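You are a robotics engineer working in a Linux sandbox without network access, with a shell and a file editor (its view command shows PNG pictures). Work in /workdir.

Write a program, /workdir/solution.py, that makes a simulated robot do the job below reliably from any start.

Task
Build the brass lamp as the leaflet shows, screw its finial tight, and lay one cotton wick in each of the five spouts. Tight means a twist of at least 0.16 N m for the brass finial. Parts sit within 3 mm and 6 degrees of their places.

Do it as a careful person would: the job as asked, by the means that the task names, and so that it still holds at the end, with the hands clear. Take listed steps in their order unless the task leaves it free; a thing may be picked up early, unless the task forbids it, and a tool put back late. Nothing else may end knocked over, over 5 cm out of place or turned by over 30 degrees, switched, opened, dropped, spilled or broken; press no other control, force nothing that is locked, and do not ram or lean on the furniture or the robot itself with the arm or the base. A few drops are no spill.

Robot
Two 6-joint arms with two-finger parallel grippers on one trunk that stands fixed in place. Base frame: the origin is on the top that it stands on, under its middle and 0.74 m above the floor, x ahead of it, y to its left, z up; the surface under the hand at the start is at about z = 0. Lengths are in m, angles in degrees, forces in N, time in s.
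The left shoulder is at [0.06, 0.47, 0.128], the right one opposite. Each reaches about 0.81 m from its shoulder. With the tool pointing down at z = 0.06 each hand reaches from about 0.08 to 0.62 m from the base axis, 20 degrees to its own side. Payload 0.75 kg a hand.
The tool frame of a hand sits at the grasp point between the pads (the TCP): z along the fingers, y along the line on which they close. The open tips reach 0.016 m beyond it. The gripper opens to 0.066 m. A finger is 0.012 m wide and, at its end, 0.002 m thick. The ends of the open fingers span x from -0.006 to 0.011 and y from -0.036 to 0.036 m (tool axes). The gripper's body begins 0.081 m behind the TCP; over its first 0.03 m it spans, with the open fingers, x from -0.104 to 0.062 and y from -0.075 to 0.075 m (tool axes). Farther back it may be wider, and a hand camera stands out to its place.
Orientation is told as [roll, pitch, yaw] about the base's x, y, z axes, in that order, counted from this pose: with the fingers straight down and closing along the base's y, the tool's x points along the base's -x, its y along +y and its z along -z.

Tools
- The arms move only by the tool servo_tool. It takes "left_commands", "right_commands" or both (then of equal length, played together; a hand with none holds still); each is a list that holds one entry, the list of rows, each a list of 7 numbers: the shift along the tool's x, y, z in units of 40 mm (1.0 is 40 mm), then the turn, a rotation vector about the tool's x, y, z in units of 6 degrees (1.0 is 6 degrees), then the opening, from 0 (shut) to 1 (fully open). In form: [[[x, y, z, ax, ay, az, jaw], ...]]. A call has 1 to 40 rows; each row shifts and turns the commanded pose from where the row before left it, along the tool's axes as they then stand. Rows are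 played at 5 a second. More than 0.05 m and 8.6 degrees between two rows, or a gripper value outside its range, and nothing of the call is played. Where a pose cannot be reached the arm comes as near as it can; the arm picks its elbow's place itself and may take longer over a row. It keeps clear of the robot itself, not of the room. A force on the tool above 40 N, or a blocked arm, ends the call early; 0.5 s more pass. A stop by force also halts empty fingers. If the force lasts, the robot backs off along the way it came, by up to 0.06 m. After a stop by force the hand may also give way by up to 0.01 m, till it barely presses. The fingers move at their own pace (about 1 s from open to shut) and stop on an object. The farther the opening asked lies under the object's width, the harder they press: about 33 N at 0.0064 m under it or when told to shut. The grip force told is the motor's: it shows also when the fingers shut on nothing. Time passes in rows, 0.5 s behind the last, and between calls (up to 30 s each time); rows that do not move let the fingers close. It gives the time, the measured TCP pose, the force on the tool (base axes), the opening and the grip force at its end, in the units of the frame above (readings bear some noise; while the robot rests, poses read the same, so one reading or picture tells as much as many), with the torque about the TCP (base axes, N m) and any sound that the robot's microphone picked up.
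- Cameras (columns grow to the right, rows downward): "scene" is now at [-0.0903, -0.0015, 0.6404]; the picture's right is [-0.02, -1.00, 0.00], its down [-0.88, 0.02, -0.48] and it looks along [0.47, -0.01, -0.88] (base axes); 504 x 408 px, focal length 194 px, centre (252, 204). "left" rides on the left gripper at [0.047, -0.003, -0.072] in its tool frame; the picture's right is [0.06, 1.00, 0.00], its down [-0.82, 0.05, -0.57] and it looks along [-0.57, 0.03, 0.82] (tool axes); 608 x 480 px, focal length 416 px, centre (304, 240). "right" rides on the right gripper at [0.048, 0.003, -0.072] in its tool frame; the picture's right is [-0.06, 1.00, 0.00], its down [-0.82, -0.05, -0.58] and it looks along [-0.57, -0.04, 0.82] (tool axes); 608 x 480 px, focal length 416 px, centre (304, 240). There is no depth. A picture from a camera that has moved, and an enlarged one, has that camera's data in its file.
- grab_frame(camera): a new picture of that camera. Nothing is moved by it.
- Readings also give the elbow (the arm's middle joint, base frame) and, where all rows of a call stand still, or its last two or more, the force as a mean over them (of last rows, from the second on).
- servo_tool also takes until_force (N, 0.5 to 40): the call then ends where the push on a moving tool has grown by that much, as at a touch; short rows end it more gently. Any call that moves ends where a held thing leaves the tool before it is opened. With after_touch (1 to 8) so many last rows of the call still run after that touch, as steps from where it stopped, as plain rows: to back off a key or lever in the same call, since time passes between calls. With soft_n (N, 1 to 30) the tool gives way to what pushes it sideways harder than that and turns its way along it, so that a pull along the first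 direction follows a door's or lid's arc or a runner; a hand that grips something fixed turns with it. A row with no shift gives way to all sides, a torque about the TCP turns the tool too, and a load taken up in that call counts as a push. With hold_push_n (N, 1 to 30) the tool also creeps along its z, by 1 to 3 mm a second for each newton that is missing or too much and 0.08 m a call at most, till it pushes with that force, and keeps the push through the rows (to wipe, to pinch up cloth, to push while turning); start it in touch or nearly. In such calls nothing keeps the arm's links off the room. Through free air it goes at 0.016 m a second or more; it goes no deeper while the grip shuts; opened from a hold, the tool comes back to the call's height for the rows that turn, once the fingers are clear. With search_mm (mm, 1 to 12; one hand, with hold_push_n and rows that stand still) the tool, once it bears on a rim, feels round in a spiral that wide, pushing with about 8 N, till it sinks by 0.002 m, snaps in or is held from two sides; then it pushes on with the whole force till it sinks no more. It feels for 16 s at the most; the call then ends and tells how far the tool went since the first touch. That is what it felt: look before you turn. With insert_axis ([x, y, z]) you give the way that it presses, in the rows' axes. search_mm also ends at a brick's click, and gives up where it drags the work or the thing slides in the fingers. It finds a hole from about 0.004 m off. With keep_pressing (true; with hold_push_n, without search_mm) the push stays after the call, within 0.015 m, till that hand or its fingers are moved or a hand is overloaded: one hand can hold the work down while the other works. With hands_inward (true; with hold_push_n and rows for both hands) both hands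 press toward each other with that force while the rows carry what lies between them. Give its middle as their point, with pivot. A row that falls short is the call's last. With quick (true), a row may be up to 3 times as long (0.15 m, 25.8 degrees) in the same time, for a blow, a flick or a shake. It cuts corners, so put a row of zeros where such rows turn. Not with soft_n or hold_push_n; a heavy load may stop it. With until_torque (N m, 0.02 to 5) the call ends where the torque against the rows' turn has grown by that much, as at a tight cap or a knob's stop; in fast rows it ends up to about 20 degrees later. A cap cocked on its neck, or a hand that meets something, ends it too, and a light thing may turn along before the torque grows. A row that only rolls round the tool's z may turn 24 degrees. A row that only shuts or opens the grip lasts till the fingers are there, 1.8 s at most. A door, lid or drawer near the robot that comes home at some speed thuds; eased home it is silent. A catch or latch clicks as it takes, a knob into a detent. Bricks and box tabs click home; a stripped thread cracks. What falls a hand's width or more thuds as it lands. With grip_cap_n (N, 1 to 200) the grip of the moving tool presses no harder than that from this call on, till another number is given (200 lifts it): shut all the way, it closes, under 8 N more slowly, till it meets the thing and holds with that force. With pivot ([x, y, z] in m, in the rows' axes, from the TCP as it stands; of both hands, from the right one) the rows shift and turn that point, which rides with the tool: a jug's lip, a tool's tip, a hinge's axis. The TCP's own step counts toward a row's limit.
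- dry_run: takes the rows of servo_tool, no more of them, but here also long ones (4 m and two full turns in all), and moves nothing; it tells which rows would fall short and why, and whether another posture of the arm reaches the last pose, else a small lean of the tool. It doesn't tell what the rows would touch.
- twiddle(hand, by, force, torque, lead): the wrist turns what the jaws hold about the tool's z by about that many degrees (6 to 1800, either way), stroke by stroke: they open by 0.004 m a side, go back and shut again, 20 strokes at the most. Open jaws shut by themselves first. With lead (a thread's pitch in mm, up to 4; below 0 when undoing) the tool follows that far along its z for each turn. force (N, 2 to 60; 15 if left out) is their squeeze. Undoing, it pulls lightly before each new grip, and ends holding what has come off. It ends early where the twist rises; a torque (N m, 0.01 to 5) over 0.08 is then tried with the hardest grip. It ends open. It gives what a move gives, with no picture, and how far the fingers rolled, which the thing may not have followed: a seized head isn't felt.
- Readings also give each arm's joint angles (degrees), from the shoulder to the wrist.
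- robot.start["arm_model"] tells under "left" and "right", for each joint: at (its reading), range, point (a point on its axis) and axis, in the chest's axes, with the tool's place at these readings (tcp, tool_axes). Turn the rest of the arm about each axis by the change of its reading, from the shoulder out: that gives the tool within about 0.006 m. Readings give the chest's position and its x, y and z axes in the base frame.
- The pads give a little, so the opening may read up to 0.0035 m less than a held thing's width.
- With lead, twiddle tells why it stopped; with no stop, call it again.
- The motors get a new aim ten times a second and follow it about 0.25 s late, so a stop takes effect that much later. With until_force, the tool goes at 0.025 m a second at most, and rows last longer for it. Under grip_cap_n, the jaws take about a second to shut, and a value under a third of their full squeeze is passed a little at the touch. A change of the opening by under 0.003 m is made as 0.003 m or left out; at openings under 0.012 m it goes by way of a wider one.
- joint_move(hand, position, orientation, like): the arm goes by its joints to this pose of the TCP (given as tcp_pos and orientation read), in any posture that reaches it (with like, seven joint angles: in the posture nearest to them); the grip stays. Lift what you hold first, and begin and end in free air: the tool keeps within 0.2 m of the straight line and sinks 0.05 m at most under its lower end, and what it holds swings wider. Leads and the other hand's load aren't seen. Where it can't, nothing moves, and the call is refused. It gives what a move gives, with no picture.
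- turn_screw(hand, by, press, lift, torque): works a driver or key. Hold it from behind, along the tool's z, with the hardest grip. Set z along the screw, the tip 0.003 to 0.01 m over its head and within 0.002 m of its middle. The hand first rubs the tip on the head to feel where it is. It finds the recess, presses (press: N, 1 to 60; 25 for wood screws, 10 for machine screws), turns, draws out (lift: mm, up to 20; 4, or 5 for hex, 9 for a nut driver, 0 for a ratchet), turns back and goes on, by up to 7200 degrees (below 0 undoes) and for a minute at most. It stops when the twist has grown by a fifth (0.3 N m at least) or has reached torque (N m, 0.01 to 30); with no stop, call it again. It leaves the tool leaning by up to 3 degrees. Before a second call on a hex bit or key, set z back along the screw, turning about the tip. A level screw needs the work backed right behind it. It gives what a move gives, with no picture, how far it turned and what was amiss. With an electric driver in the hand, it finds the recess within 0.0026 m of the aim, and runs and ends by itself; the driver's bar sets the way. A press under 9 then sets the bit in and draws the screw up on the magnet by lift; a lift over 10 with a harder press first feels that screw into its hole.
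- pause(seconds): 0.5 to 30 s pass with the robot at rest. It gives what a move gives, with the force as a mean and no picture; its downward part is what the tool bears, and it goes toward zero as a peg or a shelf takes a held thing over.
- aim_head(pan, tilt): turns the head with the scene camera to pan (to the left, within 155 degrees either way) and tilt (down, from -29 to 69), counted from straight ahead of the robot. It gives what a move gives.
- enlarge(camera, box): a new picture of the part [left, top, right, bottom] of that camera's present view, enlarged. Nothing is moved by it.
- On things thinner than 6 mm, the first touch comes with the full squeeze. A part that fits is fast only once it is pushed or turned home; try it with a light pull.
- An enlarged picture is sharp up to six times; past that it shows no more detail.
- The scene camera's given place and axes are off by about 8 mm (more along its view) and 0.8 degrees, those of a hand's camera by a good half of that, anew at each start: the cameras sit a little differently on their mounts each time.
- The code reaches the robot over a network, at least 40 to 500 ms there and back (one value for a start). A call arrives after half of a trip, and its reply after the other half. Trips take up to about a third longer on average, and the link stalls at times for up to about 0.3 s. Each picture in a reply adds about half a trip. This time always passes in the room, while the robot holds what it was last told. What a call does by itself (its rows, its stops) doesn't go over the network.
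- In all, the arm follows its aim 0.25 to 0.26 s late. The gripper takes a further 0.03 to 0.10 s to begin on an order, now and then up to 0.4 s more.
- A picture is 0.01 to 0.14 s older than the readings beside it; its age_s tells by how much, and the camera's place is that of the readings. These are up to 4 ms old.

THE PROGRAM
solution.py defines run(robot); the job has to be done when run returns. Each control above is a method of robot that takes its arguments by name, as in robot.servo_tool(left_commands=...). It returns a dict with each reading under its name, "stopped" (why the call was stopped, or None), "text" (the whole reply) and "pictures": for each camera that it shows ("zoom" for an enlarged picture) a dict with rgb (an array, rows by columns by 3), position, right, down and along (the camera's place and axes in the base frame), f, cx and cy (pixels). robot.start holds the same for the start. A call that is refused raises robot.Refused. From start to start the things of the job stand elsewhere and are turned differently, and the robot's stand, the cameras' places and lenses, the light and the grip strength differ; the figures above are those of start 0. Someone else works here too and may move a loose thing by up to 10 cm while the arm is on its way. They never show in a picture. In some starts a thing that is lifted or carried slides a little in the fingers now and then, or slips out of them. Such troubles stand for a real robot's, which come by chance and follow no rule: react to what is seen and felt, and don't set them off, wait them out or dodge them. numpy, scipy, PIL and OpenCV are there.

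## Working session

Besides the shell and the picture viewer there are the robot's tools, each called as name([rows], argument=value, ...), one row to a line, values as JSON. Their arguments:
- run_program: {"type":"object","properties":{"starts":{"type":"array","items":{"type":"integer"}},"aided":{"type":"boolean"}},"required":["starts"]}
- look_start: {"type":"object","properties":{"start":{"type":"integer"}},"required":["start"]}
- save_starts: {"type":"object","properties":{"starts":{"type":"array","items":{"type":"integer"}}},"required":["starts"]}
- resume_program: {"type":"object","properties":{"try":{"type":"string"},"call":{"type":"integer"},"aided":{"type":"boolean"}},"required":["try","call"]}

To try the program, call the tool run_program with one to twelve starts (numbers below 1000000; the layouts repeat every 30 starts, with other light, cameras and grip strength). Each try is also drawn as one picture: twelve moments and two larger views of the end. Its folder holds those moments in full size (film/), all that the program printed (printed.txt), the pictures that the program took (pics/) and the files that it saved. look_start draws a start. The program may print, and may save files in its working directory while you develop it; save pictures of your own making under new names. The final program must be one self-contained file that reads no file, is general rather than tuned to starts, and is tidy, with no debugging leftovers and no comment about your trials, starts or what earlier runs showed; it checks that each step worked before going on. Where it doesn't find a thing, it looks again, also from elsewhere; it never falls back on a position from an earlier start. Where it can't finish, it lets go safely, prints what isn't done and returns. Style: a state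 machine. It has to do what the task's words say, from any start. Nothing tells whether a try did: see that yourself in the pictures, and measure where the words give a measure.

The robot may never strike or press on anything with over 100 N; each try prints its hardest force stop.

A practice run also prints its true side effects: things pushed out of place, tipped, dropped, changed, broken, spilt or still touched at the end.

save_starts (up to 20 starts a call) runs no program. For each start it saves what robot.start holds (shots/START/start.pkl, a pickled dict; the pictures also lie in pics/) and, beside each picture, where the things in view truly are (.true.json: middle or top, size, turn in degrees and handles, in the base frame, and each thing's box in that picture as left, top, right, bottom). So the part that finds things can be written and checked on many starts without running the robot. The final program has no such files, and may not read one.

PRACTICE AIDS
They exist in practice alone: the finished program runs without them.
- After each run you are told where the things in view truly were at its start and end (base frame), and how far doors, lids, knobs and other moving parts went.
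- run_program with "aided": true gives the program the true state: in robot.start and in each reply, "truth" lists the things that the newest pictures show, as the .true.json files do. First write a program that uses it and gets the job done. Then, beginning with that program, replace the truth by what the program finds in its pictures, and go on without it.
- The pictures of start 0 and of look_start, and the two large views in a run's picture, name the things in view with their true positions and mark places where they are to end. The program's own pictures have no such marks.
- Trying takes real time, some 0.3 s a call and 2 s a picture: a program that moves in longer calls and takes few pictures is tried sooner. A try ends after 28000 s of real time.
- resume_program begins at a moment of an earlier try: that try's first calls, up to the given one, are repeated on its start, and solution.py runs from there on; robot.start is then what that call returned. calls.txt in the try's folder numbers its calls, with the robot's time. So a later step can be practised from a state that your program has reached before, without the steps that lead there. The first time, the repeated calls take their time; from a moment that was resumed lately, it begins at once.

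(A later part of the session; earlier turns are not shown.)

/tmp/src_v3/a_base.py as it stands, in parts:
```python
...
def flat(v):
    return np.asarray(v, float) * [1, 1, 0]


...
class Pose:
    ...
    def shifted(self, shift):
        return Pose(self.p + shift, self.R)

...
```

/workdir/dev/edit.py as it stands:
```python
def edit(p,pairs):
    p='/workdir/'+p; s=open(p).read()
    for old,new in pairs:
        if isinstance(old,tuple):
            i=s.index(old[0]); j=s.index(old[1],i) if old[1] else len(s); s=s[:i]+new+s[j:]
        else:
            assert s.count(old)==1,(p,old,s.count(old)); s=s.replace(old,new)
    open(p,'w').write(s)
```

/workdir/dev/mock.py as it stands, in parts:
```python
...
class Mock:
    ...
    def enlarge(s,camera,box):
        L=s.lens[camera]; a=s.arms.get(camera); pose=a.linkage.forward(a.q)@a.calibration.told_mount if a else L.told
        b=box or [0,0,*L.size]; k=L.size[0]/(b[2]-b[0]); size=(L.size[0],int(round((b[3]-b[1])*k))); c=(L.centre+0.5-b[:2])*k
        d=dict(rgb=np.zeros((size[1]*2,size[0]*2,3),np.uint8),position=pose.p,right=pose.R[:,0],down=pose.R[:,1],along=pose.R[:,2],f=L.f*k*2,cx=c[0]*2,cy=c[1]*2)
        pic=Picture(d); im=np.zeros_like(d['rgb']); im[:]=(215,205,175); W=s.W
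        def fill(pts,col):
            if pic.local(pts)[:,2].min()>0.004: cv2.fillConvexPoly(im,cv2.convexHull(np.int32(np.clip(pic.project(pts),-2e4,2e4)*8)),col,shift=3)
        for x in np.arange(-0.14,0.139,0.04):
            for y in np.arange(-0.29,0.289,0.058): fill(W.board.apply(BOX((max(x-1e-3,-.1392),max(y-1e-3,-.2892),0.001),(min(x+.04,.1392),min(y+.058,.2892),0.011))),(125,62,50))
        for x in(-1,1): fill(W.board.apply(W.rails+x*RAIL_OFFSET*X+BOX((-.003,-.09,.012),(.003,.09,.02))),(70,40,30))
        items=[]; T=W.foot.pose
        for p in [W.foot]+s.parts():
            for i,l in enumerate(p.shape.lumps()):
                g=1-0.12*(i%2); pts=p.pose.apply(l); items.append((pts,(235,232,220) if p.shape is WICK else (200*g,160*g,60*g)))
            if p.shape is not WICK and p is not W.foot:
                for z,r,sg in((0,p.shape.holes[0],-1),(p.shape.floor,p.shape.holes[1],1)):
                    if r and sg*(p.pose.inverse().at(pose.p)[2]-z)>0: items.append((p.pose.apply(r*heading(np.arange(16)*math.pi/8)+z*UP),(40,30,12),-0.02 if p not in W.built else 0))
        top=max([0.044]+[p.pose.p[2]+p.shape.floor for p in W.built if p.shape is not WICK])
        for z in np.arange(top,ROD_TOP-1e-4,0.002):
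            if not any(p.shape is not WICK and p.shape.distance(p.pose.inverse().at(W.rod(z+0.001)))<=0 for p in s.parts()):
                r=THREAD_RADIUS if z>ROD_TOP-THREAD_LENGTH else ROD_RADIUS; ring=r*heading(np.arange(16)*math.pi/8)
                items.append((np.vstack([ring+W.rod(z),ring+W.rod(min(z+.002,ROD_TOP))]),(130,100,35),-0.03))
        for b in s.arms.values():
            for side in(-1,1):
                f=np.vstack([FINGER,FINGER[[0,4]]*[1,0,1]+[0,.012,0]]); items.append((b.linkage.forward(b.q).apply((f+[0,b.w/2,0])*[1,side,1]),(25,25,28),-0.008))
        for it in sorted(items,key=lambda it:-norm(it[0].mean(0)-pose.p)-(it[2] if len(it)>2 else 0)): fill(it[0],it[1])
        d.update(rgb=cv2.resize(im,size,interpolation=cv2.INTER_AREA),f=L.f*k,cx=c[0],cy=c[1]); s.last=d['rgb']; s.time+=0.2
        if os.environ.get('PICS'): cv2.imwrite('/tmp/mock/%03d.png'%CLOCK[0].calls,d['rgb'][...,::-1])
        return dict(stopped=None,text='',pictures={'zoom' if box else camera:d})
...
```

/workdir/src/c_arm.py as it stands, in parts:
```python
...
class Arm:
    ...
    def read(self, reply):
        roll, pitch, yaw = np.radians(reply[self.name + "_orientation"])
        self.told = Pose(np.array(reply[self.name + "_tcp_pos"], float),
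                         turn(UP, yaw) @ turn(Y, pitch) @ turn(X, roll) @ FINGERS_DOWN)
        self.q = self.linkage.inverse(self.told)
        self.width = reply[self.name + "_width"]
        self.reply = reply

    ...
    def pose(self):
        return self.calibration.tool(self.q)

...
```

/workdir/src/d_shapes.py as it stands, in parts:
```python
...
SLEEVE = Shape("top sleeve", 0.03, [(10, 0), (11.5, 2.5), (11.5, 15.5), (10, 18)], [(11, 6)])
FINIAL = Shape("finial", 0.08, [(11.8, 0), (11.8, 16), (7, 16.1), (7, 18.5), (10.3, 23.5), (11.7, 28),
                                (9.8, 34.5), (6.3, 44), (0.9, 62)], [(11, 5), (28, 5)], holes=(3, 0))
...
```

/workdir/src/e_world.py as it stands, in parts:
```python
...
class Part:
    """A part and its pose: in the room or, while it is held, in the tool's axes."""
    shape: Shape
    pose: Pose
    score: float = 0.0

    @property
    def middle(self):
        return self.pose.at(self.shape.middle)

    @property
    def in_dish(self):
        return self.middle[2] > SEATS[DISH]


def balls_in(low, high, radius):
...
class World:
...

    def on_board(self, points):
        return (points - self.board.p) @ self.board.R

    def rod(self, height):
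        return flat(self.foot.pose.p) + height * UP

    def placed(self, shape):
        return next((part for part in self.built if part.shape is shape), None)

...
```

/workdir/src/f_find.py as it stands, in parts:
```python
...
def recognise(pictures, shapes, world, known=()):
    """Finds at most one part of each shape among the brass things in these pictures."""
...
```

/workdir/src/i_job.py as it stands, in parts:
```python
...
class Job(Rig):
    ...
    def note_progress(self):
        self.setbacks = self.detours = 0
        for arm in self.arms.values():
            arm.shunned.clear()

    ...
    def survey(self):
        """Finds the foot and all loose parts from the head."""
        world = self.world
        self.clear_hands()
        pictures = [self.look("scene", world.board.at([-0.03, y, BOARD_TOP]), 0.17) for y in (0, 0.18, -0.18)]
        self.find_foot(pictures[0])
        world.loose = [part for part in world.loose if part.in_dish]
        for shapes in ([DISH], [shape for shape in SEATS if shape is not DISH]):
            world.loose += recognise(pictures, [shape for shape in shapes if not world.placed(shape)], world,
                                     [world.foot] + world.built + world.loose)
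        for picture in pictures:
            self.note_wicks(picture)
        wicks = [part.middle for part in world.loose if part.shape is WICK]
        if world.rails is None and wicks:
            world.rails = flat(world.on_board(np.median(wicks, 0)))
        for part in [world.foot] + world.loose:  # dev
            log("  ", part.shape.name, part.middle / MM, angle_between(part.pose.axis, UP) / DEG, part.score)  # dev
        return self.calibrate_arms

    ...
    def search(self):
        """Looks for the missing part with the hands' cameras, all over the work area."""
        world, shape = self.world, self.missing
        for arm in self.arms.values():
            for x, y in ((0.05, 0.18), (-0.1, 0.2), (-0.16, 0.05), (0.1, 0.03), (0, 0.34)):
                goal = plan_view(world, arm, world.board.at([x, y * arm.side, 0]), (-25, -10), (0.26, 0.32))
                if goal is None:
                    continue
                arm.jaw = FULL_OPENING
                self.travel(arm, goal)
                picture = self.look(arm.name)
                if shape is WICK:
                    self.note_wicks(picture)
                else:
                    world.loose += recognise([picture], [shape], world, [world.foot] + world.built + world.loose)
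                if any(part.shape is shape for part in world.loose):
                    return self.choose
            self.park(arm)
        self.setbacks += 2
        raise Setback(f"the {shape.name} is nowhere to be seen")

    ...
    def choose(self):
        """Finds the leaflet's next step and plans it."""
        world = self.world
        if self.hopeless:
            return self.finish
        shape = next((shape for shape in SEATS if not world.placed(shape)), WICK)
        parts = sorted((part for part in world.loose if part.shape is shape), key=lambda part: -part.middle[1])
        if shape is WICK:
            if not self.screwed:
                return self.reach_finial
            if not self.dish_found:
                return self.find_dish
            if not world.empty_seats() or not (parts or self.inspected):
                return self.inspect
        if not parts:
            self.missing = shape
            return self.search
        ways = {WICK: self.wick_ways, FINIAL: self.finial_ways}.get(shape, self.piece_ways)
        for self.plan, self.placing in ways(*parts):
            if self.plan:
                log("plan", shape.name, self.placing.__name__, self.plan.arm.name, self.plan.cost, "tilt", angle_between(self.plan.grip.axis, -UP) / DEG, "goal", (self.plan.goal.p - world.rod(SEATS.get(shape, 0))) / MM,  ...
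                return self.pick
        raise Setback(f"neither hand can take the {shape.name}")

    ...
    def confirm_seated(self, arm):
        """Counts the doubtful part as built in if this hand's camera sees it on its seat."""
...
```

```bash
                log("close look", (wick.middle - part.middle) / MM, angle_between(wick.pose.axis, part.pose.axis) / DEG)  # dev
                axis = wick.pose.axis * np.sign(wick.pose.axis @ part.pose.axis)
                if norm(wick.middle - part.middle) < 0.01 and angle_between(axis, part.pose.axis) < 15 * DEG:
                    return Pose(wick.middle - axis * WICK.height / 2, swing(part.pose.axis, axis) @ part.pose.R)
        else:
            seen = fit_resting(shape, picture, part.pose, self.world, 5 * MM)
            log("close look", seen.score, seen.pose.minus(part.pose)[:3] / MM, seen.pose.minus(part.pose)[3:] / DEG)  # dev
            if seen.score > 0.6:
                return seen.pose
        arm.shunned.append(arm.joints(part.pose @ self.plan.grip))
        raise Setback(f"the {shape.name} isn't seen where it was")

    def check_grip(self, arm):
        if not 0.8 * self.plan.width - 2.5 * MM < arm.width < self.plan.width + 5 * MM:
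            raise Setback(f"the {arm.held.shape.name} isn't in the fingers as it should be")

    def check_load(self, arm):
        """Checks the grip, and sees how a brass part sits in the fingers now."""
        self.check_grip(arm)
        shape, pose = arm.held.shape, arm.load_pose
        if shape is WICK:
            return
        picture = self.look(arm.name, pose.at(shape.middle), max(shape.radius, shape.height / 2) + 0.015)
        fits = [fit_part(shape, picture, pose, spread(search * MM, 2 * search * DEG), 1.5 * search * MM,
                         self.hand_screen(arm)) for search in (2, 6)]
        swung = angle_between(fits[1].pose.axis, pose.axis)
        fit = fits[int(fits[1].support > fits[0].support + 0.08 + 0.3 * swung)]
        twist = fit.pose.minus(pose)  # dev
        log("in hand", "%.2f %.2f" % (fits[0].support, fits[1].support), fit.count, twist[:3] @ arm.pose.R / MM, twist[3:] @ arm.pose.R / DEG, arm.width / MM)  # dev
        keep(picture=picture, shape=shape.name, pose=arm.load_pose, fit=fit.pose, screen=self.hand_screen(arm), kind="load")  # dev
        if fit.support > 0.35 + 0.3 * angle_between(fit.pose.axis, pose.axis):
            arm.held.pose = arm.pose.inverse() @ fit.pose

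    def carry(self, arm, tool):
        self.travel(arm, arm.joints(tool), 0.03)
        self.check_load(arm)

    def let_go(self, arm):
        shape = arm.held.shape
        arm.set_jaw(min(max(self.plan.width, arm.width) + shape.play, FULL_OPENING), 2)
        arm.held = None
        self.draw_back(arm, shape.withdrawal)

    def draw_back(self, arm, distance):
        """Draws the fingers back by that distance, or as far as the arm can."""
        path = arm.joints(backed_off(arm.pose, distance * np.linspace(0.1, 1, 10)[:, None]))
        path = path[np.cumprod(arm.linkage.allows(path)) > 0]
        if len(path):
            arm.follow(arm.timed(path, 0.015))

    def set_down(self):
        """Puts the held part on the board."""
        plan, world, arm = self.plan, self.world, self.plan.arm
        shape = arm.held.shape
        self.carry(arm, (plan.goal @ plan.grip).shifted(0.04 * UP))
        now = arm.load_pose
        goal = Pose(plan.goal.p, swing(now.axis, plan.goal.axis) @ now.R)
        tool = goal @ arm.held.pose.inverse()
        arm.glide(tool.shifted(0.006 * UP), still=1)
        arm.glide(tool.shifted(-1.5 * MM * UP), 0.003, still=1, touching=True)
        self.let_go(arm)
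        world.loose.append(Part(shape, goal))
        self.detours += 1
        if self.detours > 3:
            raise Setback(f"the {shape.name} is still awkward to take")
        return self.choose

    # -------- lining up with the rod

    def over_rod(self, arm, height, aside=0.0):
        """The tool's pose that has the held part upright on the rod's line, its foot at that height."""
        now = arm.load_pose
        place = Pose(self.world.rod(height) + arm.bias + aside, swing(now.axis, UP) @ now.R)
        return place @ arm.held.pose.inverse()

    def hover(self, arm, height, aside=0.0, tolerance=0.7 * MM):
        arm.settle(self.over_rod(arm, height, aside), np.array([tolerance, tolerance, 3 * MM]),
                   arm.held.pose.p, tries=3)

    def take_watch(self, arm, tools, wanted):
        """Moves the other hand to where it sees the held part and the rod's tip."""
        watcher, held = self.other(arm), arm.held
        balls = [arm_balls(arm, arm.joints(tool), min(arm.width + held.shape.play, FULL_OPENING), held)
                 for tool in [arm.pose] + tools]
        slopes = (8, 16) if self.world.placed(DISH) else (-7, 0) if held.shape is DISH else (-7, 0, 8)
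        goal = plan_watching(self.world, watcher, slopes, arm.load_pose.apply(held.shape.rings(12).reshape(-1, 3)),
                             np.vstack(balls), self.hand_screen(arm), wanted)
        watcher.jaw = FULL_OPENING
        self.travel(watcher, goal)

    def sight_load(self, arm, watcher):
        """Corrects the rod's place and the held part's lean by one camera's view of both."""
        world, shape = self.world, arm.held.shape
        lowest = max(ROD_TOP - 0.035, SEATS[shape] + (13 if shape is SLEEVE else 1) * MM)
        highest = arm.load_pose.p[2] + min(shape.height, 0.045)
        picture = self.look(watcher.name, world.rod((lowest + highest) / 2),
                            max((highest - lowest) / 2, shape.radius * 0.9) + 0.008)
        pose, rod, screen = arm.load_pose, world.rod(0) + watcher.bias, self.hand_screen(*{arm, watcher})
        fit = fit_part(shape, picture, pose.shifted(watcher.bias - arm.bias), spread(2.5 * MM, 4 * DEG), 5 * MM,
                       screen)
        eye = fit.pose.inverse().at(picture.pose.p)
        covered = shape.radius * max(eye[2] - ROD_TOP + fit.pose.p[2], 0) / norm(eye[:2])
        aside, offset, strength = rod_offset(
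            picture, rod, (lowest, min(ROD_TOP - 2 * MM, fit.pose.p[2] - covered - MM)), 5 * MM, screen)
        miss = (fit.pose.p - rod) @ aside - offset
        log("  sight", watcher.name, "sup %.2f n %d" % (fit.support, fit.count), "rod %.2f %.3f" % (offset / MM, strength), "miss %.2f (model %.2f) lean %.1f (%.1f)" % (miss / MM, (pose.p - world.rod(0) - arm.bias) @ aside / MM, fit.pose.axis @ aside / DEG, pose.axis @ aside / DEG), "dz %.1f" % ((fit.pose.p - pose.p)[2] / MM), aside[:2])  # dev
        keep(picture=picture, shape=shape.name, pose=pose, fit=fit.pose, rod=rod, screen=screen, kind="sight")  # dev
        if fit.support < 0.3 or fit.count < 20 or strength < 0.05:
            if watcher is not arm:
                watcher.shunned.append(watcher.q)
            return
        arm.bias = arm.bias - self.offset.correction(aside, miss - (pose.p - world.rod(0) - arm.bias) @ aside)
        if watcher is not arm:
            watcher.bias = watcher.bias + offset * aside
            axis = pose.axis + self.lean.correction(aside, (fit.pose.axis - pose.axis) @ aside)
            arm.held.pose = arm.pose.inverse() @ Pose(pose.p, swing(pose.axis, axis) @ pose.R)

    def present(self, arm):
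        goal = self.plan.goal @ self.plan.grip
        self.carry(arm, goal.shifted((ROD_TOP + 0.02 - self.plan.goal.p[2]) * UP + arm.bias))

    def line_up(self, arm, later):
        """Holds the part just over the rod, lined up from two sides; later are tool poses to keep free."""
        self.offset, self.lean = Estimate(3 * MM, 0.25 * MM), Estimate(2 * DEG, 0.4 * DEG)
        self.hover(arm, ROD_TOP + 0.011, tolerance=2 * MM)
        if arm.held.shape is not DISH and norm(flat(arm.calibration.camera(arm.q).p - arm.load_pose.p)) > 0.022:
            self.sight_load(arm, arm)
        for _ in range(4):
            direction, doubt = self.offset.worst()
            if doubt < 0.75 * MM:
                break
            self.take_watch(arm, later, direction * (np.trace(self.offset.covariance) < 1.9 * doubt ** 2))
            self.sight_load(arm, self.other(arm))
        if self.offset.worst()[1] > 2.5 * MM:
            raise Setback(f"the {arm.held.shape.name} and the rod aren't seen well enough")
        log("aligned", arm.bias / MM, self.offset.worst(), "lean", arm.load_pose.axis[:2] / DEG)  # dev
        self.hover(arm, ROD_TOP + self.HOVER)

    def wiggle(self, arm):
        """Presses the caught part down lightly and tugs it to one side after another; tells if it gave."""
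        caught = arm.load_pose.p[2]
        sides = self.random.uniform(0, 2 * math.pi) + 0.8 * math.pi * np.repeat(np.arange(5), 2)
        tugs = np.vstack([2.5 * MM * heading(sides), np.zeros(3)])
        arm.follow(arm.joints(self.over_rod(arm, caught - 4.5 * MM, tugs)), still=1, touching=True)
        log("  wiggled", (arm.load_pose.p - self.world.rod(ROD_TOP) - arm.bias) / MM, "from %.1f" % ((caught - ROD_TOP) / MM))  # dev
        if caught > ROD_TOP - 4 * MM:
            self.check_load(arm)
        return arm.load_pose.p[2] < caught - 2 * MM

    def lift_to(self, arm, height):
        arm.glide(arm.pose.shifted(max(height - arm.load_pose.p[2], MM) * UP), 0.005, touching=True)
        self.check_grip(arm)

    # -------- the pieces on the rod

    def feel_down(self, arm, lowest):
        """Lowers the piece step by step, and tells whether it has got far enough to be let go."""
        catches = 0
        while arm.load_pose.p[2] > lowest + 4 * MM:
            depth = self.DEPTHS[self.DEPTHS > ROD_TOP - arm.load_pose.p[2] + 3 * MM][0]
            height = max(lowest, ROD_TOP - depth)
            arm.glide(self.over_rod(arm, height), 0.003 if depth < 0.05 else 0.006, still=1, touching=True)
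            self.check_grip(arm)
            log("  down to %.1f" % ((height - ROD_TOP) / MM), (arm.load_pose.p - self.world.rod(height) - arm.bias) / MM, arm.reply[arm.name + "_contact_force"])  # dev
            if arm.load_pose.p[2] < max(height + 3 * MM, lowest + 4 * MM) or self.wiggle(arm):
                continue
            caught, catches = arm.load_pose.p[2], catches + 1
            if catches == 3:
                return caught < ROD_TOP - THREAD_LENGTH - 4 * MM
            if caught > ROD_TOP - 4 * MM:
                self.offset.age()
                self.sight_load(arm, self.other(arm))
                self.lift_to(arm, caught + self.HOVER)
                self.hover(arm, caught + self.HOVER)
            else:
                self.lift_to(arm, caught + self.HOVER)
        return True

    def thread(self):
        """Lowers the held piece over the rod to its seat."""
        plan, world, arm = self.plan, self.world, self.plan.arm
        shape, low = arm.held.shape, plan.goal @ plan.grip
        self.present(arm)
        for _ in range(3):
            self.line_up(arm, [low, backed_off(low)])
            if self.feel_down(arm, plan.goal.p[2]):
                break
            self.lift_to(arm, ROD_TOP + 0.012)
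            self.check_load(arm)
        else:
            raise Setback(f"the {shape.name} doesn't go down the rod")
        axes = swing(arm.load_pose.axis, UP) @ arm.load_pose.R
        world.doubtful = Part(shape, Pose(world.rod(SEATS[shape]), axes))
        self.let_go(arm)
        return self.choose if self.confirm_seated(arm) else self.check_rod

    def confirm_seated(self, arm):
        """Counts the doubtful part as built in if this hand's camera sees it on its seat."""
        world, part = self.world, self.world.doubtful
        pose = part.pose.shifted(arm.bias)
        picture = self.look(arm.name, part.middle, max(part.shape.radius, part.shape.height / 2) + 0.02)
        fit = fit_part(part.shape, picture, pose, spread(np.array([1.5, 1.5, 3]) * MM, 1 * DEG), 4 * MM,
                       self.hand_screen(arm), stacked_edge)
        log("seated", fit.support, fit.count, (fit.pose.p - pose.p) / MM)  # dev
        keep(picture=picture, shape=part.shape.name, pose=part.pose, fit=fit.pose, screen=self.hand_screen(arm), kind="seated")  # dev
        if fit.support < 0.36 or fit.count < 20 or norm(fit.pose.p - pose.p) > 6 * MM:
            return False
        world.built.append(part)
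        world.doubtful = None
        self.note_progress()
        return True

    def check_rod(self):
        """Looks from the side at whether the doubtful part sits on the rod."""
        world = self.world
        for arm in sorted(self.arms.values(), key=lambda arm: arm is self.plan.arm):
            goal = plan_view(world, arm, world.doubtful.middle, (15, 25, 35), (0.18, 0.23))
            if goal is not None:
                self.park(self.other(arm))
                arm.jaw = FULL_OPENING
                self.travel(arm, goal)
                if self.confirm_seated(arm):
                    break
        world.doubtful = None
        return self.survey

    # -------- the finial

    def about_rod(self, arm, tool, angles):
        centre = Pose(self.world.rod(0) + arm.bias, np.eye(3))
        return centre @ Pose.upright(np.zeros(3), angles) @ centre.inverse() @ tool

    @staticmethod
    def swung(arm, tool):
        """How far the hand is turned about the vertical from that tool pose."""
        return wrap(math.atan2(*arm.pose.R[1::-1, 1]) - math.atan2(*tool.R[1::-1, 1]))

    def swing_round(self, arm, tool, end, step=None, **options):
        """Swings the hand about the rod, till it is that angle from the given tool pose."""
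        start = self.swung(arm, tool)
        count = math.ceil(abs(end - start) / (step or self.stroke.step) + 1)
        pace = np.minimum(np.minimum(np.arange(count) + 0.5, count - np.arange(count) - 0.5), 1)
        angles = start + (end - start) * np.cumsum(pace) / pace.sum()
        arm.follow(arm.joints(self.about_rod(arm, tool, angles)), quick=True, **options)

    def tell(self, arm, text):  # dev
        log("  ", text, ((arm.load_pose.p if arm.held else arm.pose.at(FINGERTIP)) - self.world.rod(ROD_TOP) - arm.bias) / MM, arm.reply[arm.name + "_contact_force"], arm.reply[arm.name + "_moment"], "w %.1f" % (arm.width / MM), true_of(arm.reply, "finial"), true_of(arm.reply, "foot"))  # dev
  # dev
    def take_thread(self, arm):
        """Presses the finial on the rod, turns it on and tells whether it then resists a light pull."""
        arm.glide(self.over_rod(arm, THREAD_START - 2 * MM), 0.003, still=1, touching=True)
        self.tell(arm, "pressed")  # dev
        for _ in range(2):
            if arm.load_pose.p[2] > THREAD_START + 2.5 * MM:
                self.wiggle(arm)
        pressed = self.over_rod(arm, arm.load_pose.p[2] - 2.5 * MM)
        self.swing_round(arm, pressed, -self.stroke.half, touching=True)
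        self.tell(arm, "turned on")  # dev
        seated = arm.pose
        arm.glide(seated.shifted(5 * MM * UP), 0.002, still=1, touching=True)
        self.tell(arm, "pulled")  # dev
        self.check_grip(arm)
        if arm.pose.p[2] < seated.p[2] + 2 * MM and arm.load_pose.p[2] < ROD_TOP - 1.5 * MM:
            arm.glide(seated, 0.003, touching=True)
            return True
        self.lift_to(arm, ROD_TOP + 0.012)
        self.swing_round(arm, pressed.shifted((arm.pose.p - pressed.p) * UP), 0, still=1)
        self.check_load(arm)
        return False

    def start_finial(self):
        """Sets the finial on the rod's tip and turns it till the thread holds it."""
        world, arm, half = self.world, self.plan.arm, self.stroke.half
        sweep = self.about_rod(arm, self.plan.goal @ self.plan.grip, np.linspace(-half, half, 9))
        self.present(arm)
        for _ in range(4):
            self.line_up(arm, [sweep[k] for k in range(9)])
            if self.take_thread(arm):
                break
        else:
            raise Setback("the finial doesn't take the thread")
        world.built.append(Part(FINIAL, Pose.upright(world.rod(THREAD_START))))
        arm.held, self.turned = None, half
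        arm.set_jaw(2 * FINIAL.radius + FINIAL.play, 2)
        self.note_progress()
        return self.screw

    def reach_finial(self):
        """Brings an open hand round the finial that sits on the rod."""
        world, finial = self.world, self.world.placed(FINIAL)
        for self.stroke in plan_strokes(world, self.arms.values(), [finial]):
            arm = self.stroke.arm
            self.park(self.other(arm))
            arm.jaw, self.twists = FULL_OPENING, []
            self.travel(arm, arm.joints(self.stroke.tool(finial.pose.p + arm.bias)), 0.02)
            self.sight_finial(arm)
            arm.set_jaw(2 * FINIAL.radius + FINIAL.play)
            return self.screw
        raise Setback("neither hand can turn the finial")

    def sight_finial(self, arm):
        """Follows the lamp, which may creep while the finial is turned, by this hand's view of it."""
        world, finial = self.world, self.world.placed(FINIAL)
        picture = self.look(arm.name, finial.middle + arm.bias, 0.04)
        pose = finial.pose.shifted(arm.bias)
        fit = fit_part(FINIAL, picture, pose, spread(np.array([2, 2, 0.7]) * MM, 0.3 * DEG), 4 * MM,
                       self.hand_screen(arm), stacked_edge)
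        log("  finial seen", fit.support, fit.count, (fit.pose.p - pose.p) / MM, "z %.1f" % (finial.pose.p[2] / MM), world.rod(0) / MM)  # dev
        keep(picture=picture, shape=FINIAL.name, pose=pose, fit=fit.pose, screen=self.hand_screen(arm), kind="finial")  # dev
        if fit.support > 0.35:
            world.move_lamp(world.foot.pose.p + 0.6 * (fit.pose.p - pose.p))

    def twist_has_risen(self):
        """Whether the last short strokes met clearly more twist than the free ones before them."""
        excess = np.array(self.twists[:1:-1]) - np.median(self.twists[:3])
        return np.sum(excess * np.cumprod(excess > 0.05)) > 0.25

    def screw(self):
        """One stroke: the open fingers swing back, shut on the finial and turn it on.

        Near the seat the strokes are short and alike, so that a rise in their twist stands out.
        """
        world, stroke = self.world, self.stroke
        arm, finial = stroke.arm, world.placed(FINIAL)
        near = self.turned > self.FREE_TURN - self.SHORT_STROKE
        half = min(stroke.half, (self.SHORT_STROKE if near else self.FREE_TURN - self.turned) / 2)
        self.sight_finial(arm)
        tool = stroke.tool(finial.pose.p + arm.bias)
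        self.swing_round(arm, tool, half, still=1)
        arm.set_jaw(0.0)
        self.tell(arm, "closed")  # dev
        if abs(arm.width - 2 * FINIAL.radius) > 4 * MM:
            raise Setback("the finial isn't between the fingers")
        try:
            self.swing_round(arm, tool, -half, 10 * DEG if near else None, touching=True)
        finally:
            self.turned += half - self.swung(arm, tool)
        self.tell(arm, "turned %.0f" % (self.turned / DEG))  # dev
        if near:
            self.twists.append(arm.reply[arm.name + "_moment"][2])
            self.tight = self.twist_has_risen()
        height = THREAD_START - PITCH * self.turned / (2 * math.pi)
        finial.pose = Pose.upright(world.rod(max(height, SEATS[FINIAL])))
        self.screwed = self.tight or self.turned > self.FULL_TURN
        arm.set_jaw(FULL_OPENING if self.screwed else 2 * FINIAL.radius + FINIAL.play, 2)
        if not self.screwed:
            return self.screw
        log("twists", self.twists, self.tight)  # dev
        self.draw_back(arm, 0.06)
        self.note_progress()
        return self.choose

    # -------- the wicks

    def find_dish(self):
        """Finds from the head where the lamp stands now and how the dish is turned on it."""
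        world, dish = self.world, self.world.placed(DISH)
        self.clear_hands()
        self.find_foot(self.look("scene", world.foot.middle, 0.12))
        picture = self.look("scene", dish.middle + 0.015 * UP, 0.085)
        prior = spread(np.array([3, 3, 2]) * MM, np.array([0.7, 0.7, 5]) * DEG)
        fits = [fit_part(DISH, picture, dish.pose @ Pose.upright(np.zeros(3), yaw * DEG), prior, 4 * MM,
                         self.finial_screen()) for yaw in range(-36, 36, 6)]
        fit = max(fits, key=lambda fit: fit.support)
        log("dish from the head", np.array([f.support for f in fits]), fit.pose.minus(dish.pose)[:3] / MM, fit.pose.minus(dish.pose)[3:] / DEG)  # dev
        keep(picture=picture, shape=DISH.name, pose=dish.pose, fit=fit.pose, kind="headdish")  # dev
        if fit.support < 0.35:
            raise Setback("the dish isn't seen well enough")
        dish.pose = Pose(dish.pose.p, swing(fit.pose.axis, UP) @ fit.pose.R)
        self.dish_found = True
        return self.choose

    def finial_screen(self):
        return moved_balls(self.world.placed(FINIAL).pose, FINIAL.balls())

    def fit_dish(self, arm, picture, shift, yaw):
        """The dish in a hand's picture, thought to be that near its expected place and turn."""
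        pose = self.world.placed(DISH).pose.shifted(arm.bias)
        prior = spread(shift * np.array([1, 1, 0.6]), np.array([0.4 * DEG, 0.4 * DEG, yaw]))
        screen = np.vstack([self.hand_screen(arm), self.finial_screen()])
        fit = fit_part(DISH, picture, pose, prior, 2 * shift, screen, stacked_edge)
        log("dish", fit.support, fit.count, fit.pose.minus(pose)[:3] / MM, fit.pose.minus(pose)[3:] / DEG, arm.bias / MM)  # dev
        keep(picture=picture, shape=DISH.name, pose=pose, fit=fit.pose, screen=screen, kind="dish", wick=arm.held and arm.load_pose)  # dev
        return fit

    def sight_dish(self, arm, point):
        """Corrects where this arm finds a point of the dish by its camera's view of the rim."""
        fit = self.fit_dish(arm, self.look(arm.name), 1.5 * MM, 1 * DEG)
        shift = (fit.pose @ self.world.placed(DISH).pose.inverse()).at(point) - point - arm.bias
        if fit.support > 0.55 and fit.count > 12 and norm(shift) < 4.5 * MM:
            arm.bias = arm.bias + 0.8 * shift

    def lay_wick(self):
        """Lines the held wick up with its spout and lets it go just above it."""
        plan, world, arm = self.plan, self.world, self.plan.arm
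        self.carry(arm, (plan.goal @ plan.grip).shifted(0.04 * UP + arm.bias))
        self.sight_dish(arm, plan.goal.at(WICK.middle))
        tool = plan.goal.shifted(arm.bias) @ arm.held.pose.inverse()
        arm.settle(tool.shifted(8 * MM * UP), 2 * MM, tries=3)
        arm.settle(tool, np.array([1, 1, 1.5]) * MM, tries=7)
        self.check_grip(arm)
        self.look(arm.name)  # dev
        world.built.append(Part(WICK, plan.goal))
        self.inspected = False
        self.let_go(arm)
        self.note_progress()
        return self.choose

    def view_wicks(self):
        """The wicks in the dish as a hand sees them from above, trying the other hand if some are missing."""
        world, dish = self.world, self.world.placed(DISH)
        views = [(arm, plan_view(world, arm, dish.middle, (-40, -35, -30), (0.2, 0.23), 0.0))
                 for arm in self.arms.values()]
        best = None
        for arm, goal in sorted((view for view in views if view[1] is not None),
                                key=lambda view: posture_cost(*view)):
            self.park(self.other(arm))
            arm.jaw = FULL_OPENING
            self.travel(arm, goal)
            picture = self.look(arm.name, dish.middle + arm.bias, 0.085)
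            fit = self.fit_dish(arm, picture, 4 * MM, 3 * DEG)
            if fit.support > 0.4:
                wicks = [Part(WICK, dish.pose @ pose) for pose in wicks_in_dish(picture, fit.pose)]
                best = max(wicks, best or [], key=len)
                if len(best) >= 5:
                    break
        if best is None:
            raise Setback("the dish isn't seen from above")
        return best

    def inspect(self):
        """Checks that each wick lies in its spout; those that don't count as loose again."""
        world = self.world
        self.inspections += 1
        wicks, seats = self.view_wicks(), world.placed(DISH).pose @ WICK_SEATS
        world.built = [part for part in world.built if part.shape is not WICK]
        world.loose = [part for part in world.loose if not part.in_dish]
        for wick in wicks:
            seat = seats[np.argmin(norm(seats.at(WICK.middle) - wick.middle))]
            log("  wick off", (wick.middle - seat.at(WICK.middle)) @ seat.R / MM, angle_between(wick.pose.axis, seat.axis) / DEG)  # dev
            fits = (norm(wick.middle - seat.at(WICK.middle)) < 2.1 * MM
                    and angle_between(wick.pose.axis, seat.axis) < 4.5 * DEG)
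            (world.built if fits else world.loose).append(wick)
        self.inspected = True
        if not world.empty_seats() or self.inspections >= self.INSPECTIONS:
            return self.finish
        return self.choose if len(wicks) >= 5 else self.survey

    # -------- setbacks

    def recover(self):
        """Gets the hands empty and clear, and starts again from a new look."""
        world = self.world
        self.dish_found = self.inspected = False
        for arm in self.arms.values():
            arm.read(self.robot.pause(seconds=0.5))
            if arm.held and arm.width < 1.5 * MM:
                self.note_loss(arm)
            if not arm.tracked:
                arm.jump(arm.q)
            if arm.held:
                return self.put_back if self.setbacks < self.PATIENCE + 2 else self.lower_load
            if arm.jaw == 0:
                arm.set_jaw(min(arm.width + 0.014, FULL_OPENING), 2)
            if world and world.gaps(arm_balls(arm, arm.q, arm.width)).min() < 0.015:
                self.draw_back(arm, 0.04)
        if self.hopeless:
            return self.finish
        if not world:
            return self.orient
        world.loose = [part for part in world.loose if not part.in_dish]
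        return self.check_rod if world.doubtful else self.survey

    def on_rod_line(self, arm):
        return norm(flat(arm.load_pose.p - self.world.rod(0))) < 0.015

    def note_loss(self, arm):
        """The held part has slipped out; over the rod it may have slid down it."""
        shape = arm.held.shape
        if self.on_rod_line(arm) and shape is not WICK:
            axes = swing(arm.load_pose.axis, UP) @ arm.load_pose.R
            height = THREAD_START if shape is FINIAL else SEATS[shape]
            self.world.doubtful = Part(shape, Pose(self.world.rod(height), axes))
        arm.held = None

    def put_back(self):
        """Takes the held part off the rod and back to where it came from."""
        plan, world, arm = self.plan, self.world, self.plan.arm
        if self.on_rod_line(arm) and arm.load_pose.p[2] < ROD_TOP + 0.015:
            arm.glide(arm.pose.shifted((ROD_TOP + 0.02 - arm.load_pose.p[2]) * UP), 0.006, touching=True)
        arm.shunned.append(arm.joints(plan.goal @ plan.grip))
        tool = plan.part.pose @ plan.grip
        if norm(arm.pose.p - tool.p) > 0.05:
            self.travel(arm, arm.joints(tool.shifted(0.04 * UP)), 0.03)
        sunk = -world.ground_distance((tool @ arm.held.pose).apply(arm.held.shape.rings().reshape(-1, 3))).min()
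        arm.glide(tool.shifted(max(sunk, 0) * UP), 0.005, touching=True)
        self.let_go(arm)
        return self.recover

    def lower_load(self):
        """As a last resort, lowers the held part till something is about to touch, and lets it go."""
        arm = self.plan.arm
        path = arm.joints(arm.pose.shifted(-np.outer(np.arange(0.003, 0.4, 0.003), UP)))
        path = path[np.cumprod(arm.linkage.allows(path)) > 0]
        if len(path):
            gaps = self.world.gaps(arm_balls(arm, path, arm.width, arm.held)).min((0, 2))
            path = path[np.cumprod(gaps > -arm.held.shape.radius / 4) > 0]
        if len(path):
            arm.follow(arm.timed(path, 0.008), touching=True)
        self.let_go(arm)
        return self.recover


def run(robot):
    job = Job(robot)
    job.run(job.orient)
E
python - <<'E'
exec(open('/workdir/dev/edit.py').read())
edit('src/h_rig.py',[
('''    def find_board(self):''','''    def clear_hands(self):
        for arm in self.arms.values():
            self.park(arm)

    def find_board(self):'''),
])
edit('src/e_world.py',[
("        self.foot = self.rails = None\n","        self.foot = self.rails = None\n        self.doubtful = None  # a part that should be on the rod but hasn't been seen there\n"),
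("        for part in [self.foot] + self.built + self.loose:\n            if part and","        for part in [self.foot, self.doubtful] + self.built + self.loose:\n            if part and"),
("        for part in self.built:\n            part.pose = part.pose.shifted","        for part in self.built + [part for part in self.loose if part.in_dish]:\n            part.pose = part.pose.shifted"),
])
edit('src/g_plan.py',[
('''def plan_view(world, arm, target, tilts, distances):''','''def plan_view(world, arm, target, tilts, distances, dip=8 * DEG):'''),
("range(0, 360, 20), tilts, distances, 8 * DEG)\n    cost = rate(world, arm, [poses], room=0.02)","range(0, 360, 20), tilts, distances, dip)\n    cost = rate(world, arm, [poses], room=0.02)"),
])
edit('dev/mock.py',[
(("        if sh is FINIAL and (s.depth","        elif sh is not WICK and 1.2"),'''        if sh is FINIAL and (s.depth is not None or off<1.5*MM and new.p[2]<THREAD_START):
            d=rotation_vector(new.R@p.pose.R.T)[2]; s.depth=(s.depth or 0)-d/2/math.pi*PITCH; s.moment=0.05
            if s.depth>THREAD_START-SEATS[FINIAL]: s.depth=THREAD_START-SEATS[FINIAL]; s.tight=True; s.moment=0.2
            floor=THREAD_START-max(s.depth,0)
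            if s.depth<=0.03*MM and new.p[2]>THREAD_START or s.depth<0: s.depth=None; floor=max(THREAD_START,new.p[2])
            a.q=a.linkage.inverse(T.shifted((floor-new.p[2])*UP))
'''),
("r[h+'_moment']=[0,0,0]","r[h+'_moment']=[0,0,s.moment if a.part else 0]"),
("s.depth=None; s.picks=0;","s.depth=None; s.picks=0; s.moment=0;"),
("p.pose=up(ROD_TOP-s.depth)","p.pose=up(THREAD_START-s.depth)"),
("            W.built.append(p); seats=","            p.pose=p.pose.shifted(-2*MM*UP-(4*MM*p.pose.axis if 'slide' in s.faults and s.rng.random()<.4 else 0)); W.built.append(p); seats="),
("            a.cmd=a.cmd@Pose(r[:3]*0.04,rotation(r[3:6]*6*DEG)); stop","            a.cmd=a.cmd@Pose(r[:3]*0.04,rotation(r[3:6]*6*DEG)); a.noise=noise; stop"),
("        assert 1<=len(rows)<=40","        noise=s.rng.normal(size=3)*0.6*MM\n        assert 1<=len(rows)<=40"),
("c=a.linkage.inverse(a.cmd);","c=a.linkage.inverse(a.cmd.shifted(getattr(a,'noise',0)));"),
])
E
python dev/build.py; (OMP_NUM_THREADS=1 timeout 560 python dev/mock.py slide 0 > /tmp/mk_0.txt 2>&1 &) ; OMP_NUM_THREADS=1 timeout 560 python dev/mock.py drop3 2 > /tmp/mk_2.txt 2>&1; sleep 5; grep -E "Setback|RESULT|Error|mock|Not done|built|Trace" /tmp/mk_0.txt /tmp/mk_2.txt | cut -c1-200
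```

```text
2589 lines
/tmp/mk_0.txt:Setback: the top sleeve is nowhere to be seen
/tmp/mk_0.txt:Setback: the top sleeve is nowhere to be seen
/tmp/mk_0.txt:Setback: the top sleeve is nowhere to be seen
/tmp/mk_0.txt:Not done: the top sleeve isn't on the lamp; the finial isn't on the lamp; the finial wasn't felt to be tight; 5 of the spouts have no wick in place.
/tmp/mk_0.txt:RESULT 0 built 8 tight False loose ['finial', 'wick', 'wick', 'wick', 'wick', 'wick'] time 583 cpu 71 calls 338
/tmp/mk_2.txt:  (mock drop)
/tmp/mk_2.txt:Setback: the left arm was stopped: the held thing left the tool
/tmp/mk_2.txt:Setback: the top sleeve is nowhere to be seen
/tmp/mk_2.txt:Setback: the top sleeve is nowhere to be seen
/tmp/mk_2.txt:Setback: the top sleeve is nowhere to be seen
/tmp/mk_2.txt:Not done: the top sleeve isn't on the lamp; the finial isn't on the lamp; the finial wasn't felt to be tight; 5 of the spouts have no wick in place.
/tmp/mk_2.txt:RESULT 2 built 8 tight False loose ['finial', 'wick', 'wick', 'wick', 'wick', 'wick'] time 580 cpu 68 calls 365
```

```bash
cd /workdir; python - <<'E'
exec(open('/workdir/dev/edit.py').read())
edit('src/i_job.py',[
('''                if self.confirm_seated(arm):
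                    break
        world.doubtful = None
        return self.survey
''','''                if self.confirm_seated(arm):
                    break
        return self.survey
'''),
('''            world.loose += recognise(pictures, [shape for shape in shapes if not world.placed(shape)], world,
                                     [world.foot] + world.built + world.loose)
''','''            world.loose += recognise(pictures, [shape for shape in shapes if not world.placed(shape)], world,
                                     world.parts)
'''),
("recognise([picture], [shape], world, [world.foot] + world.built + world.loose)","recognise([picture], [shape], world, world.parts)"),
('''        self.setbacks += 2
        raise''','''        if world.doubtful:
            print(f"The {shape.name} is nowhere else, so it is taken to be on the rod.")
            world.confirm()
            return self.choose
        self.setbacks += 2
        raise'''),
('''            return self.search
        ways =''','''            return self.search
        world.doubtful = None
        ways ='''),
('''        world.built.append(part)
        world.doubtful = None
        self.note_progress()
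        return True''','''        world.confirm()
        self.note_progress()
        return True'''),
])
edit('src/e_world.py',[
("        for part in [self.foot, self.doubtful] + self.built + self.loose:\n            if part and part not in skip:","        for part in self.parts:\n            if part not in skip:"),
('''    def on_board(self, points):''','''    @property
    def parts(self):
        return [part for part in [self.foot, self.doubtful, *self.built, *self.loose] if part]

    def confirm(self):
        self.built.append(self.doubtful)
        self.doubtful = None

    def on_board(self, points):'''),
("        for part in self.built + [part for part in self.loose if part.in_dish]:\n            part.pose = part.pose.shifted(flat(point - self.foot.pose.p))",
 "        for part in self.parts[1:]:\n            if part.in_dish or part not in self.loose:\n                part.pose = part.pose.shifted(flat(point - self.foot.pose.p))"),
])
edit('dev/mock.py',[("g=1-0.12*(i%2);","g=(1-0.12*(i%2))*{SLEEVE:.62,FINIAL:.7}.get(p.shape,1);")])
E
python dev/build.py; (OMP_NUM_THREADS=1 timeout 560 python dev/mock.py slide 0 > /tmp/mk_0.txt 2>&1 &) ; OMP_NUM_THREADS=1 timeout 560 python dev/mock.py drop3 2 > /tmp/mk_2.txt 2>&1; sleep 15; grep -E "Setback|RESULT|Error|mock|Not done|built|Trace|wick off|twists" /tmp/mk_0.txt /tmp/mk_2.txt | cut -c1-200
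```

```text
2601 lines
/tmp/mk_2.txt:  (mock drop)
/tmp/mk_2.txt:Setback: the left arm was stopped: the held thing left the tool
/tmp/mk_2.txt:[421   694] twists [0.05, 0.05, 0.05, 0.2, 0.2] True
/tmp/mk_2.txt:  (mock wick miss [ 0.41 -0.29 -4.99] )
/tmp/mk_2.txt:  (mock wick miss [ 0.13  1.78 -3.8 ] )
/tmp/mk_2.txt:  (mock wick miss [0.12 0.2  0.03] )
/tmp/mk_2.txt:  (mock wick miss [-2.31 -0.18 -0.4 ] )
/tmp/mk_2.txt:  (mock wick miss [-0.94 -2.4   0.55] )
/tmp/mk_2.txt:Setback: the wick is nowhere to be seen
/tmp/mk_2.txt:Setback: the wick is nowhere to be seen
/tmp/mk_2.txt:Setback: the wick is nowhere to be seen
/tmp/mk_2.txt:Not done: 5 of the spouts have no wick in place.
/tmp/mk_2.txt:RESULT 2 built 14 tight True loose [] time 974 cpu 103 calls 603
```

```bash
cd /workdir; tail -5 /tmp/mk_0.txt | cut -c1-200; pgrep -fa mock; sed -n '/twists/,$p' /tmp/mk_2.txt | cut -c1-200 | grep -v settle | head -75
```

```text
[450   785] STATE calibrate_arms
[450   785] STATE choose
[450   785] plan wick lay_wick right 2.57 tilt 95.00 goal [ 19.24   5.44 205.2 ] [63. 22. 62. -3. 79. 42.] [ 71.  23.  60. -12.  88.  54.]
[450   785] STATE pick
[452   789] dish 0.79 21 [-0.17  0.01  0.37] [-0.02 -0.14 -0.01]
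6074 timeout 560 python dev/mock.py slide 0
[421   694] twists [0.05, 0.05, 0.05, 0.2, 0.2] True
[422   696] STATE choose
[422   696] STATE find_dish
[425   702] foot again 0.96 63 [ 0.09 -0.15 -0.16]
[426   702] dish from the head [0.31 0.31 0.31 0.3  0.48 0.7  0.7  0.7  0.41 0.4  0.31 0.31] [ 1.65  0.05 -1.92] [-0.08  0.47 -0.29]
[426   702] STATE choose
[426   702] plan wick lay_wick left 5.17 tilt 75.00 goal [ 16.15  11.8  205.2 ] [-74.  51.  46.  15.  79. 103.] [-47.  25.  59.  -8.  78. -78.]
[426   702] STATE pick
[428   709] close look [-0.43  0.24 -0.  ] 0.14
[432   715] closed 5.95 6.40 25.00
[433   717] STATE lay_wick
[435   725] dish 0.84 34 [-0.01 -0.21 -0.66] [-0.2   0.09  0.01] [-0.36  0.73  0.  ]
  (mock wick miss [ 0.41 -0.29 -4.99] )
[446   739] STATE choose
[446   739] plan wick lay_wick left 3.83 tilt 70.00 goal [ -6.24  19.   205.2 ] [-75.  51.  49.  18.  67. -82.] [-52.  25.  57.  -3.  89.  20.]
[446   739] STATE pick
[448   744] close look [  3.8  -34.53   0.  ] 0.33
[448   744] close look [1.24 0.39 0.  ] 0.15
[451   748] closed 5.70 6.40 25.00
[452   750] STATE lay_wick
[454   755] dish 0.51 73 [ 0.07 -0.22  0.09] [ 0.1  -0.01  0.01] [-0.34  0.63 -0.65]
  (mock wick miss [ 0.13  1.78 -3.8 ] )
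[460   763] STATE choose
[460   763] plan wick lay_wick right 5.12 tilt 95.00 goal [ 57.73 -41.68 214.23] [ 55.  16. 107.   5.  60.  53.] [55. 26. 60. -4. 64. 87.]
[460   763] STATE pick
[462   766] close look [-0.76 -0.75  0.  ] 0.01
[465   771] closed 5.95 6.40 25.00
[466   773] STATE lay_wick
[469   780] dish 0.88 26 [-0.23  0.43 -0.68] [-0.03  0.08 -0.14] [-0.41  0.26  0.  ]
  (mock wick miss [0.12 0.2  0.03] )
[476   789] STATE choose
[476   789] plan wick lay_wick right 3.24 tilt 70.00 goal [-20.    -0.06 205.2 ] [ 63.   7. 123. -26.  44.  82.] [60. 29. 53.  0. 77. 66.]
[476   789] STATE pick
[478   792] close look [ -0.22 -35.82   0.  ] 0.08
[478   792] close look [ 0.99 -1.06  0.  ] 0.16
[481   797] closed 5.70 6.40 25.00
[482   799] STATE lay_wick
[484   802] dish 0.69 50 [ 0.4   0.06 -0.08] [0.02 0.06 0.12] [-0.63  0.54 -0.57]
  (mock wick miss [-2.31 -0.18 -0.4 ] )
[489   809] STATE choose
[489   809] plan wick lay_wick right 1.86 tilt 60.00 goal [ -6.12 -19.04 205.2 ] [ 66.   2. 134. -45.  41. 101.] [ 54.  27.  55.   6.  79. -18.]
[489   809] STATE pick
[491   812] close look [ 0.22 -1.28  0.  ] 0.23
[495   818] closed 5.70 6.40 25.00
[496   819] STATE lay_wick
[498   824] dish 0.65 79 [-0.02  0.29 -0.06] [-0.07  0.09  0.09] [-0.29  0.51 -0.6 ]
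  (mock wick miss [-0.94 -2.4   0.55] )
[505   833] STATE choose
[505   833] STATE inspect
[508   841] dish 0.97 109 [-0.02 -0.   -0.09] [-0.06  0.03  0.07] [-0.34  0.63 -0.65]
[511   850] dish 0.94 114 [-0.24 -0.2  -0.33] [ 0.04 -0.03  0.03] [-0.22  0.74 -0.59]
[511   850] STATE survey
[515   855] foot again 1.00 63 [-0.15  0.02 -0.13]
[515   855]    foot [374.36  27.98  28.  ] 0.00 0.00
[515   855] STATE calibrate_arms
[515   855] STATE choose
[515   855] STATE search
Setback: the wick is nowhere to be seen
[533   881] STATE recover
[535   882] STATE survey
[538   882] foot again 1.00 63 [ 0.   -0.   -0.13]
[538   882]    foot [374.36  27.98  28.  ] 0.00 0.00
[538   882] STATE calibrate_arms
[538   882] STATE choose
[538   882] STATE find_dish
[539   882] foot again 0.96 63 [ 0.15 -0.01 -0.16]
[540   882] dish from the head [0.33 0.33 0.34 0.33 0.51 0.51 0.72 0.72 0.45 0.45 0.33 0.32] [ 1.67  0.05 -1.94] [-0.07  0.43  0.02]
[540   882] STATE choose
[540   882] STATE inspect
[542   887] dish 0.97 110 [-0.04 -0.05 -0.14] [-0.09  0.01  0.07] [-0.34  0.63 -0.65]
[545   897] dish 0.96 112 [-0.29 -0.14 -0.41] [0.08 0.   0.03] [-0.22  0.74 -0.59]
[545   897] STATE survey
[549   902] foot again 1.00 63 [-0.15  0.01 -0.13]
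[549   902]    foot [374.36  27.98  28.  ] 0.00 0.00
[549   902] STATE calibrate_arms
```

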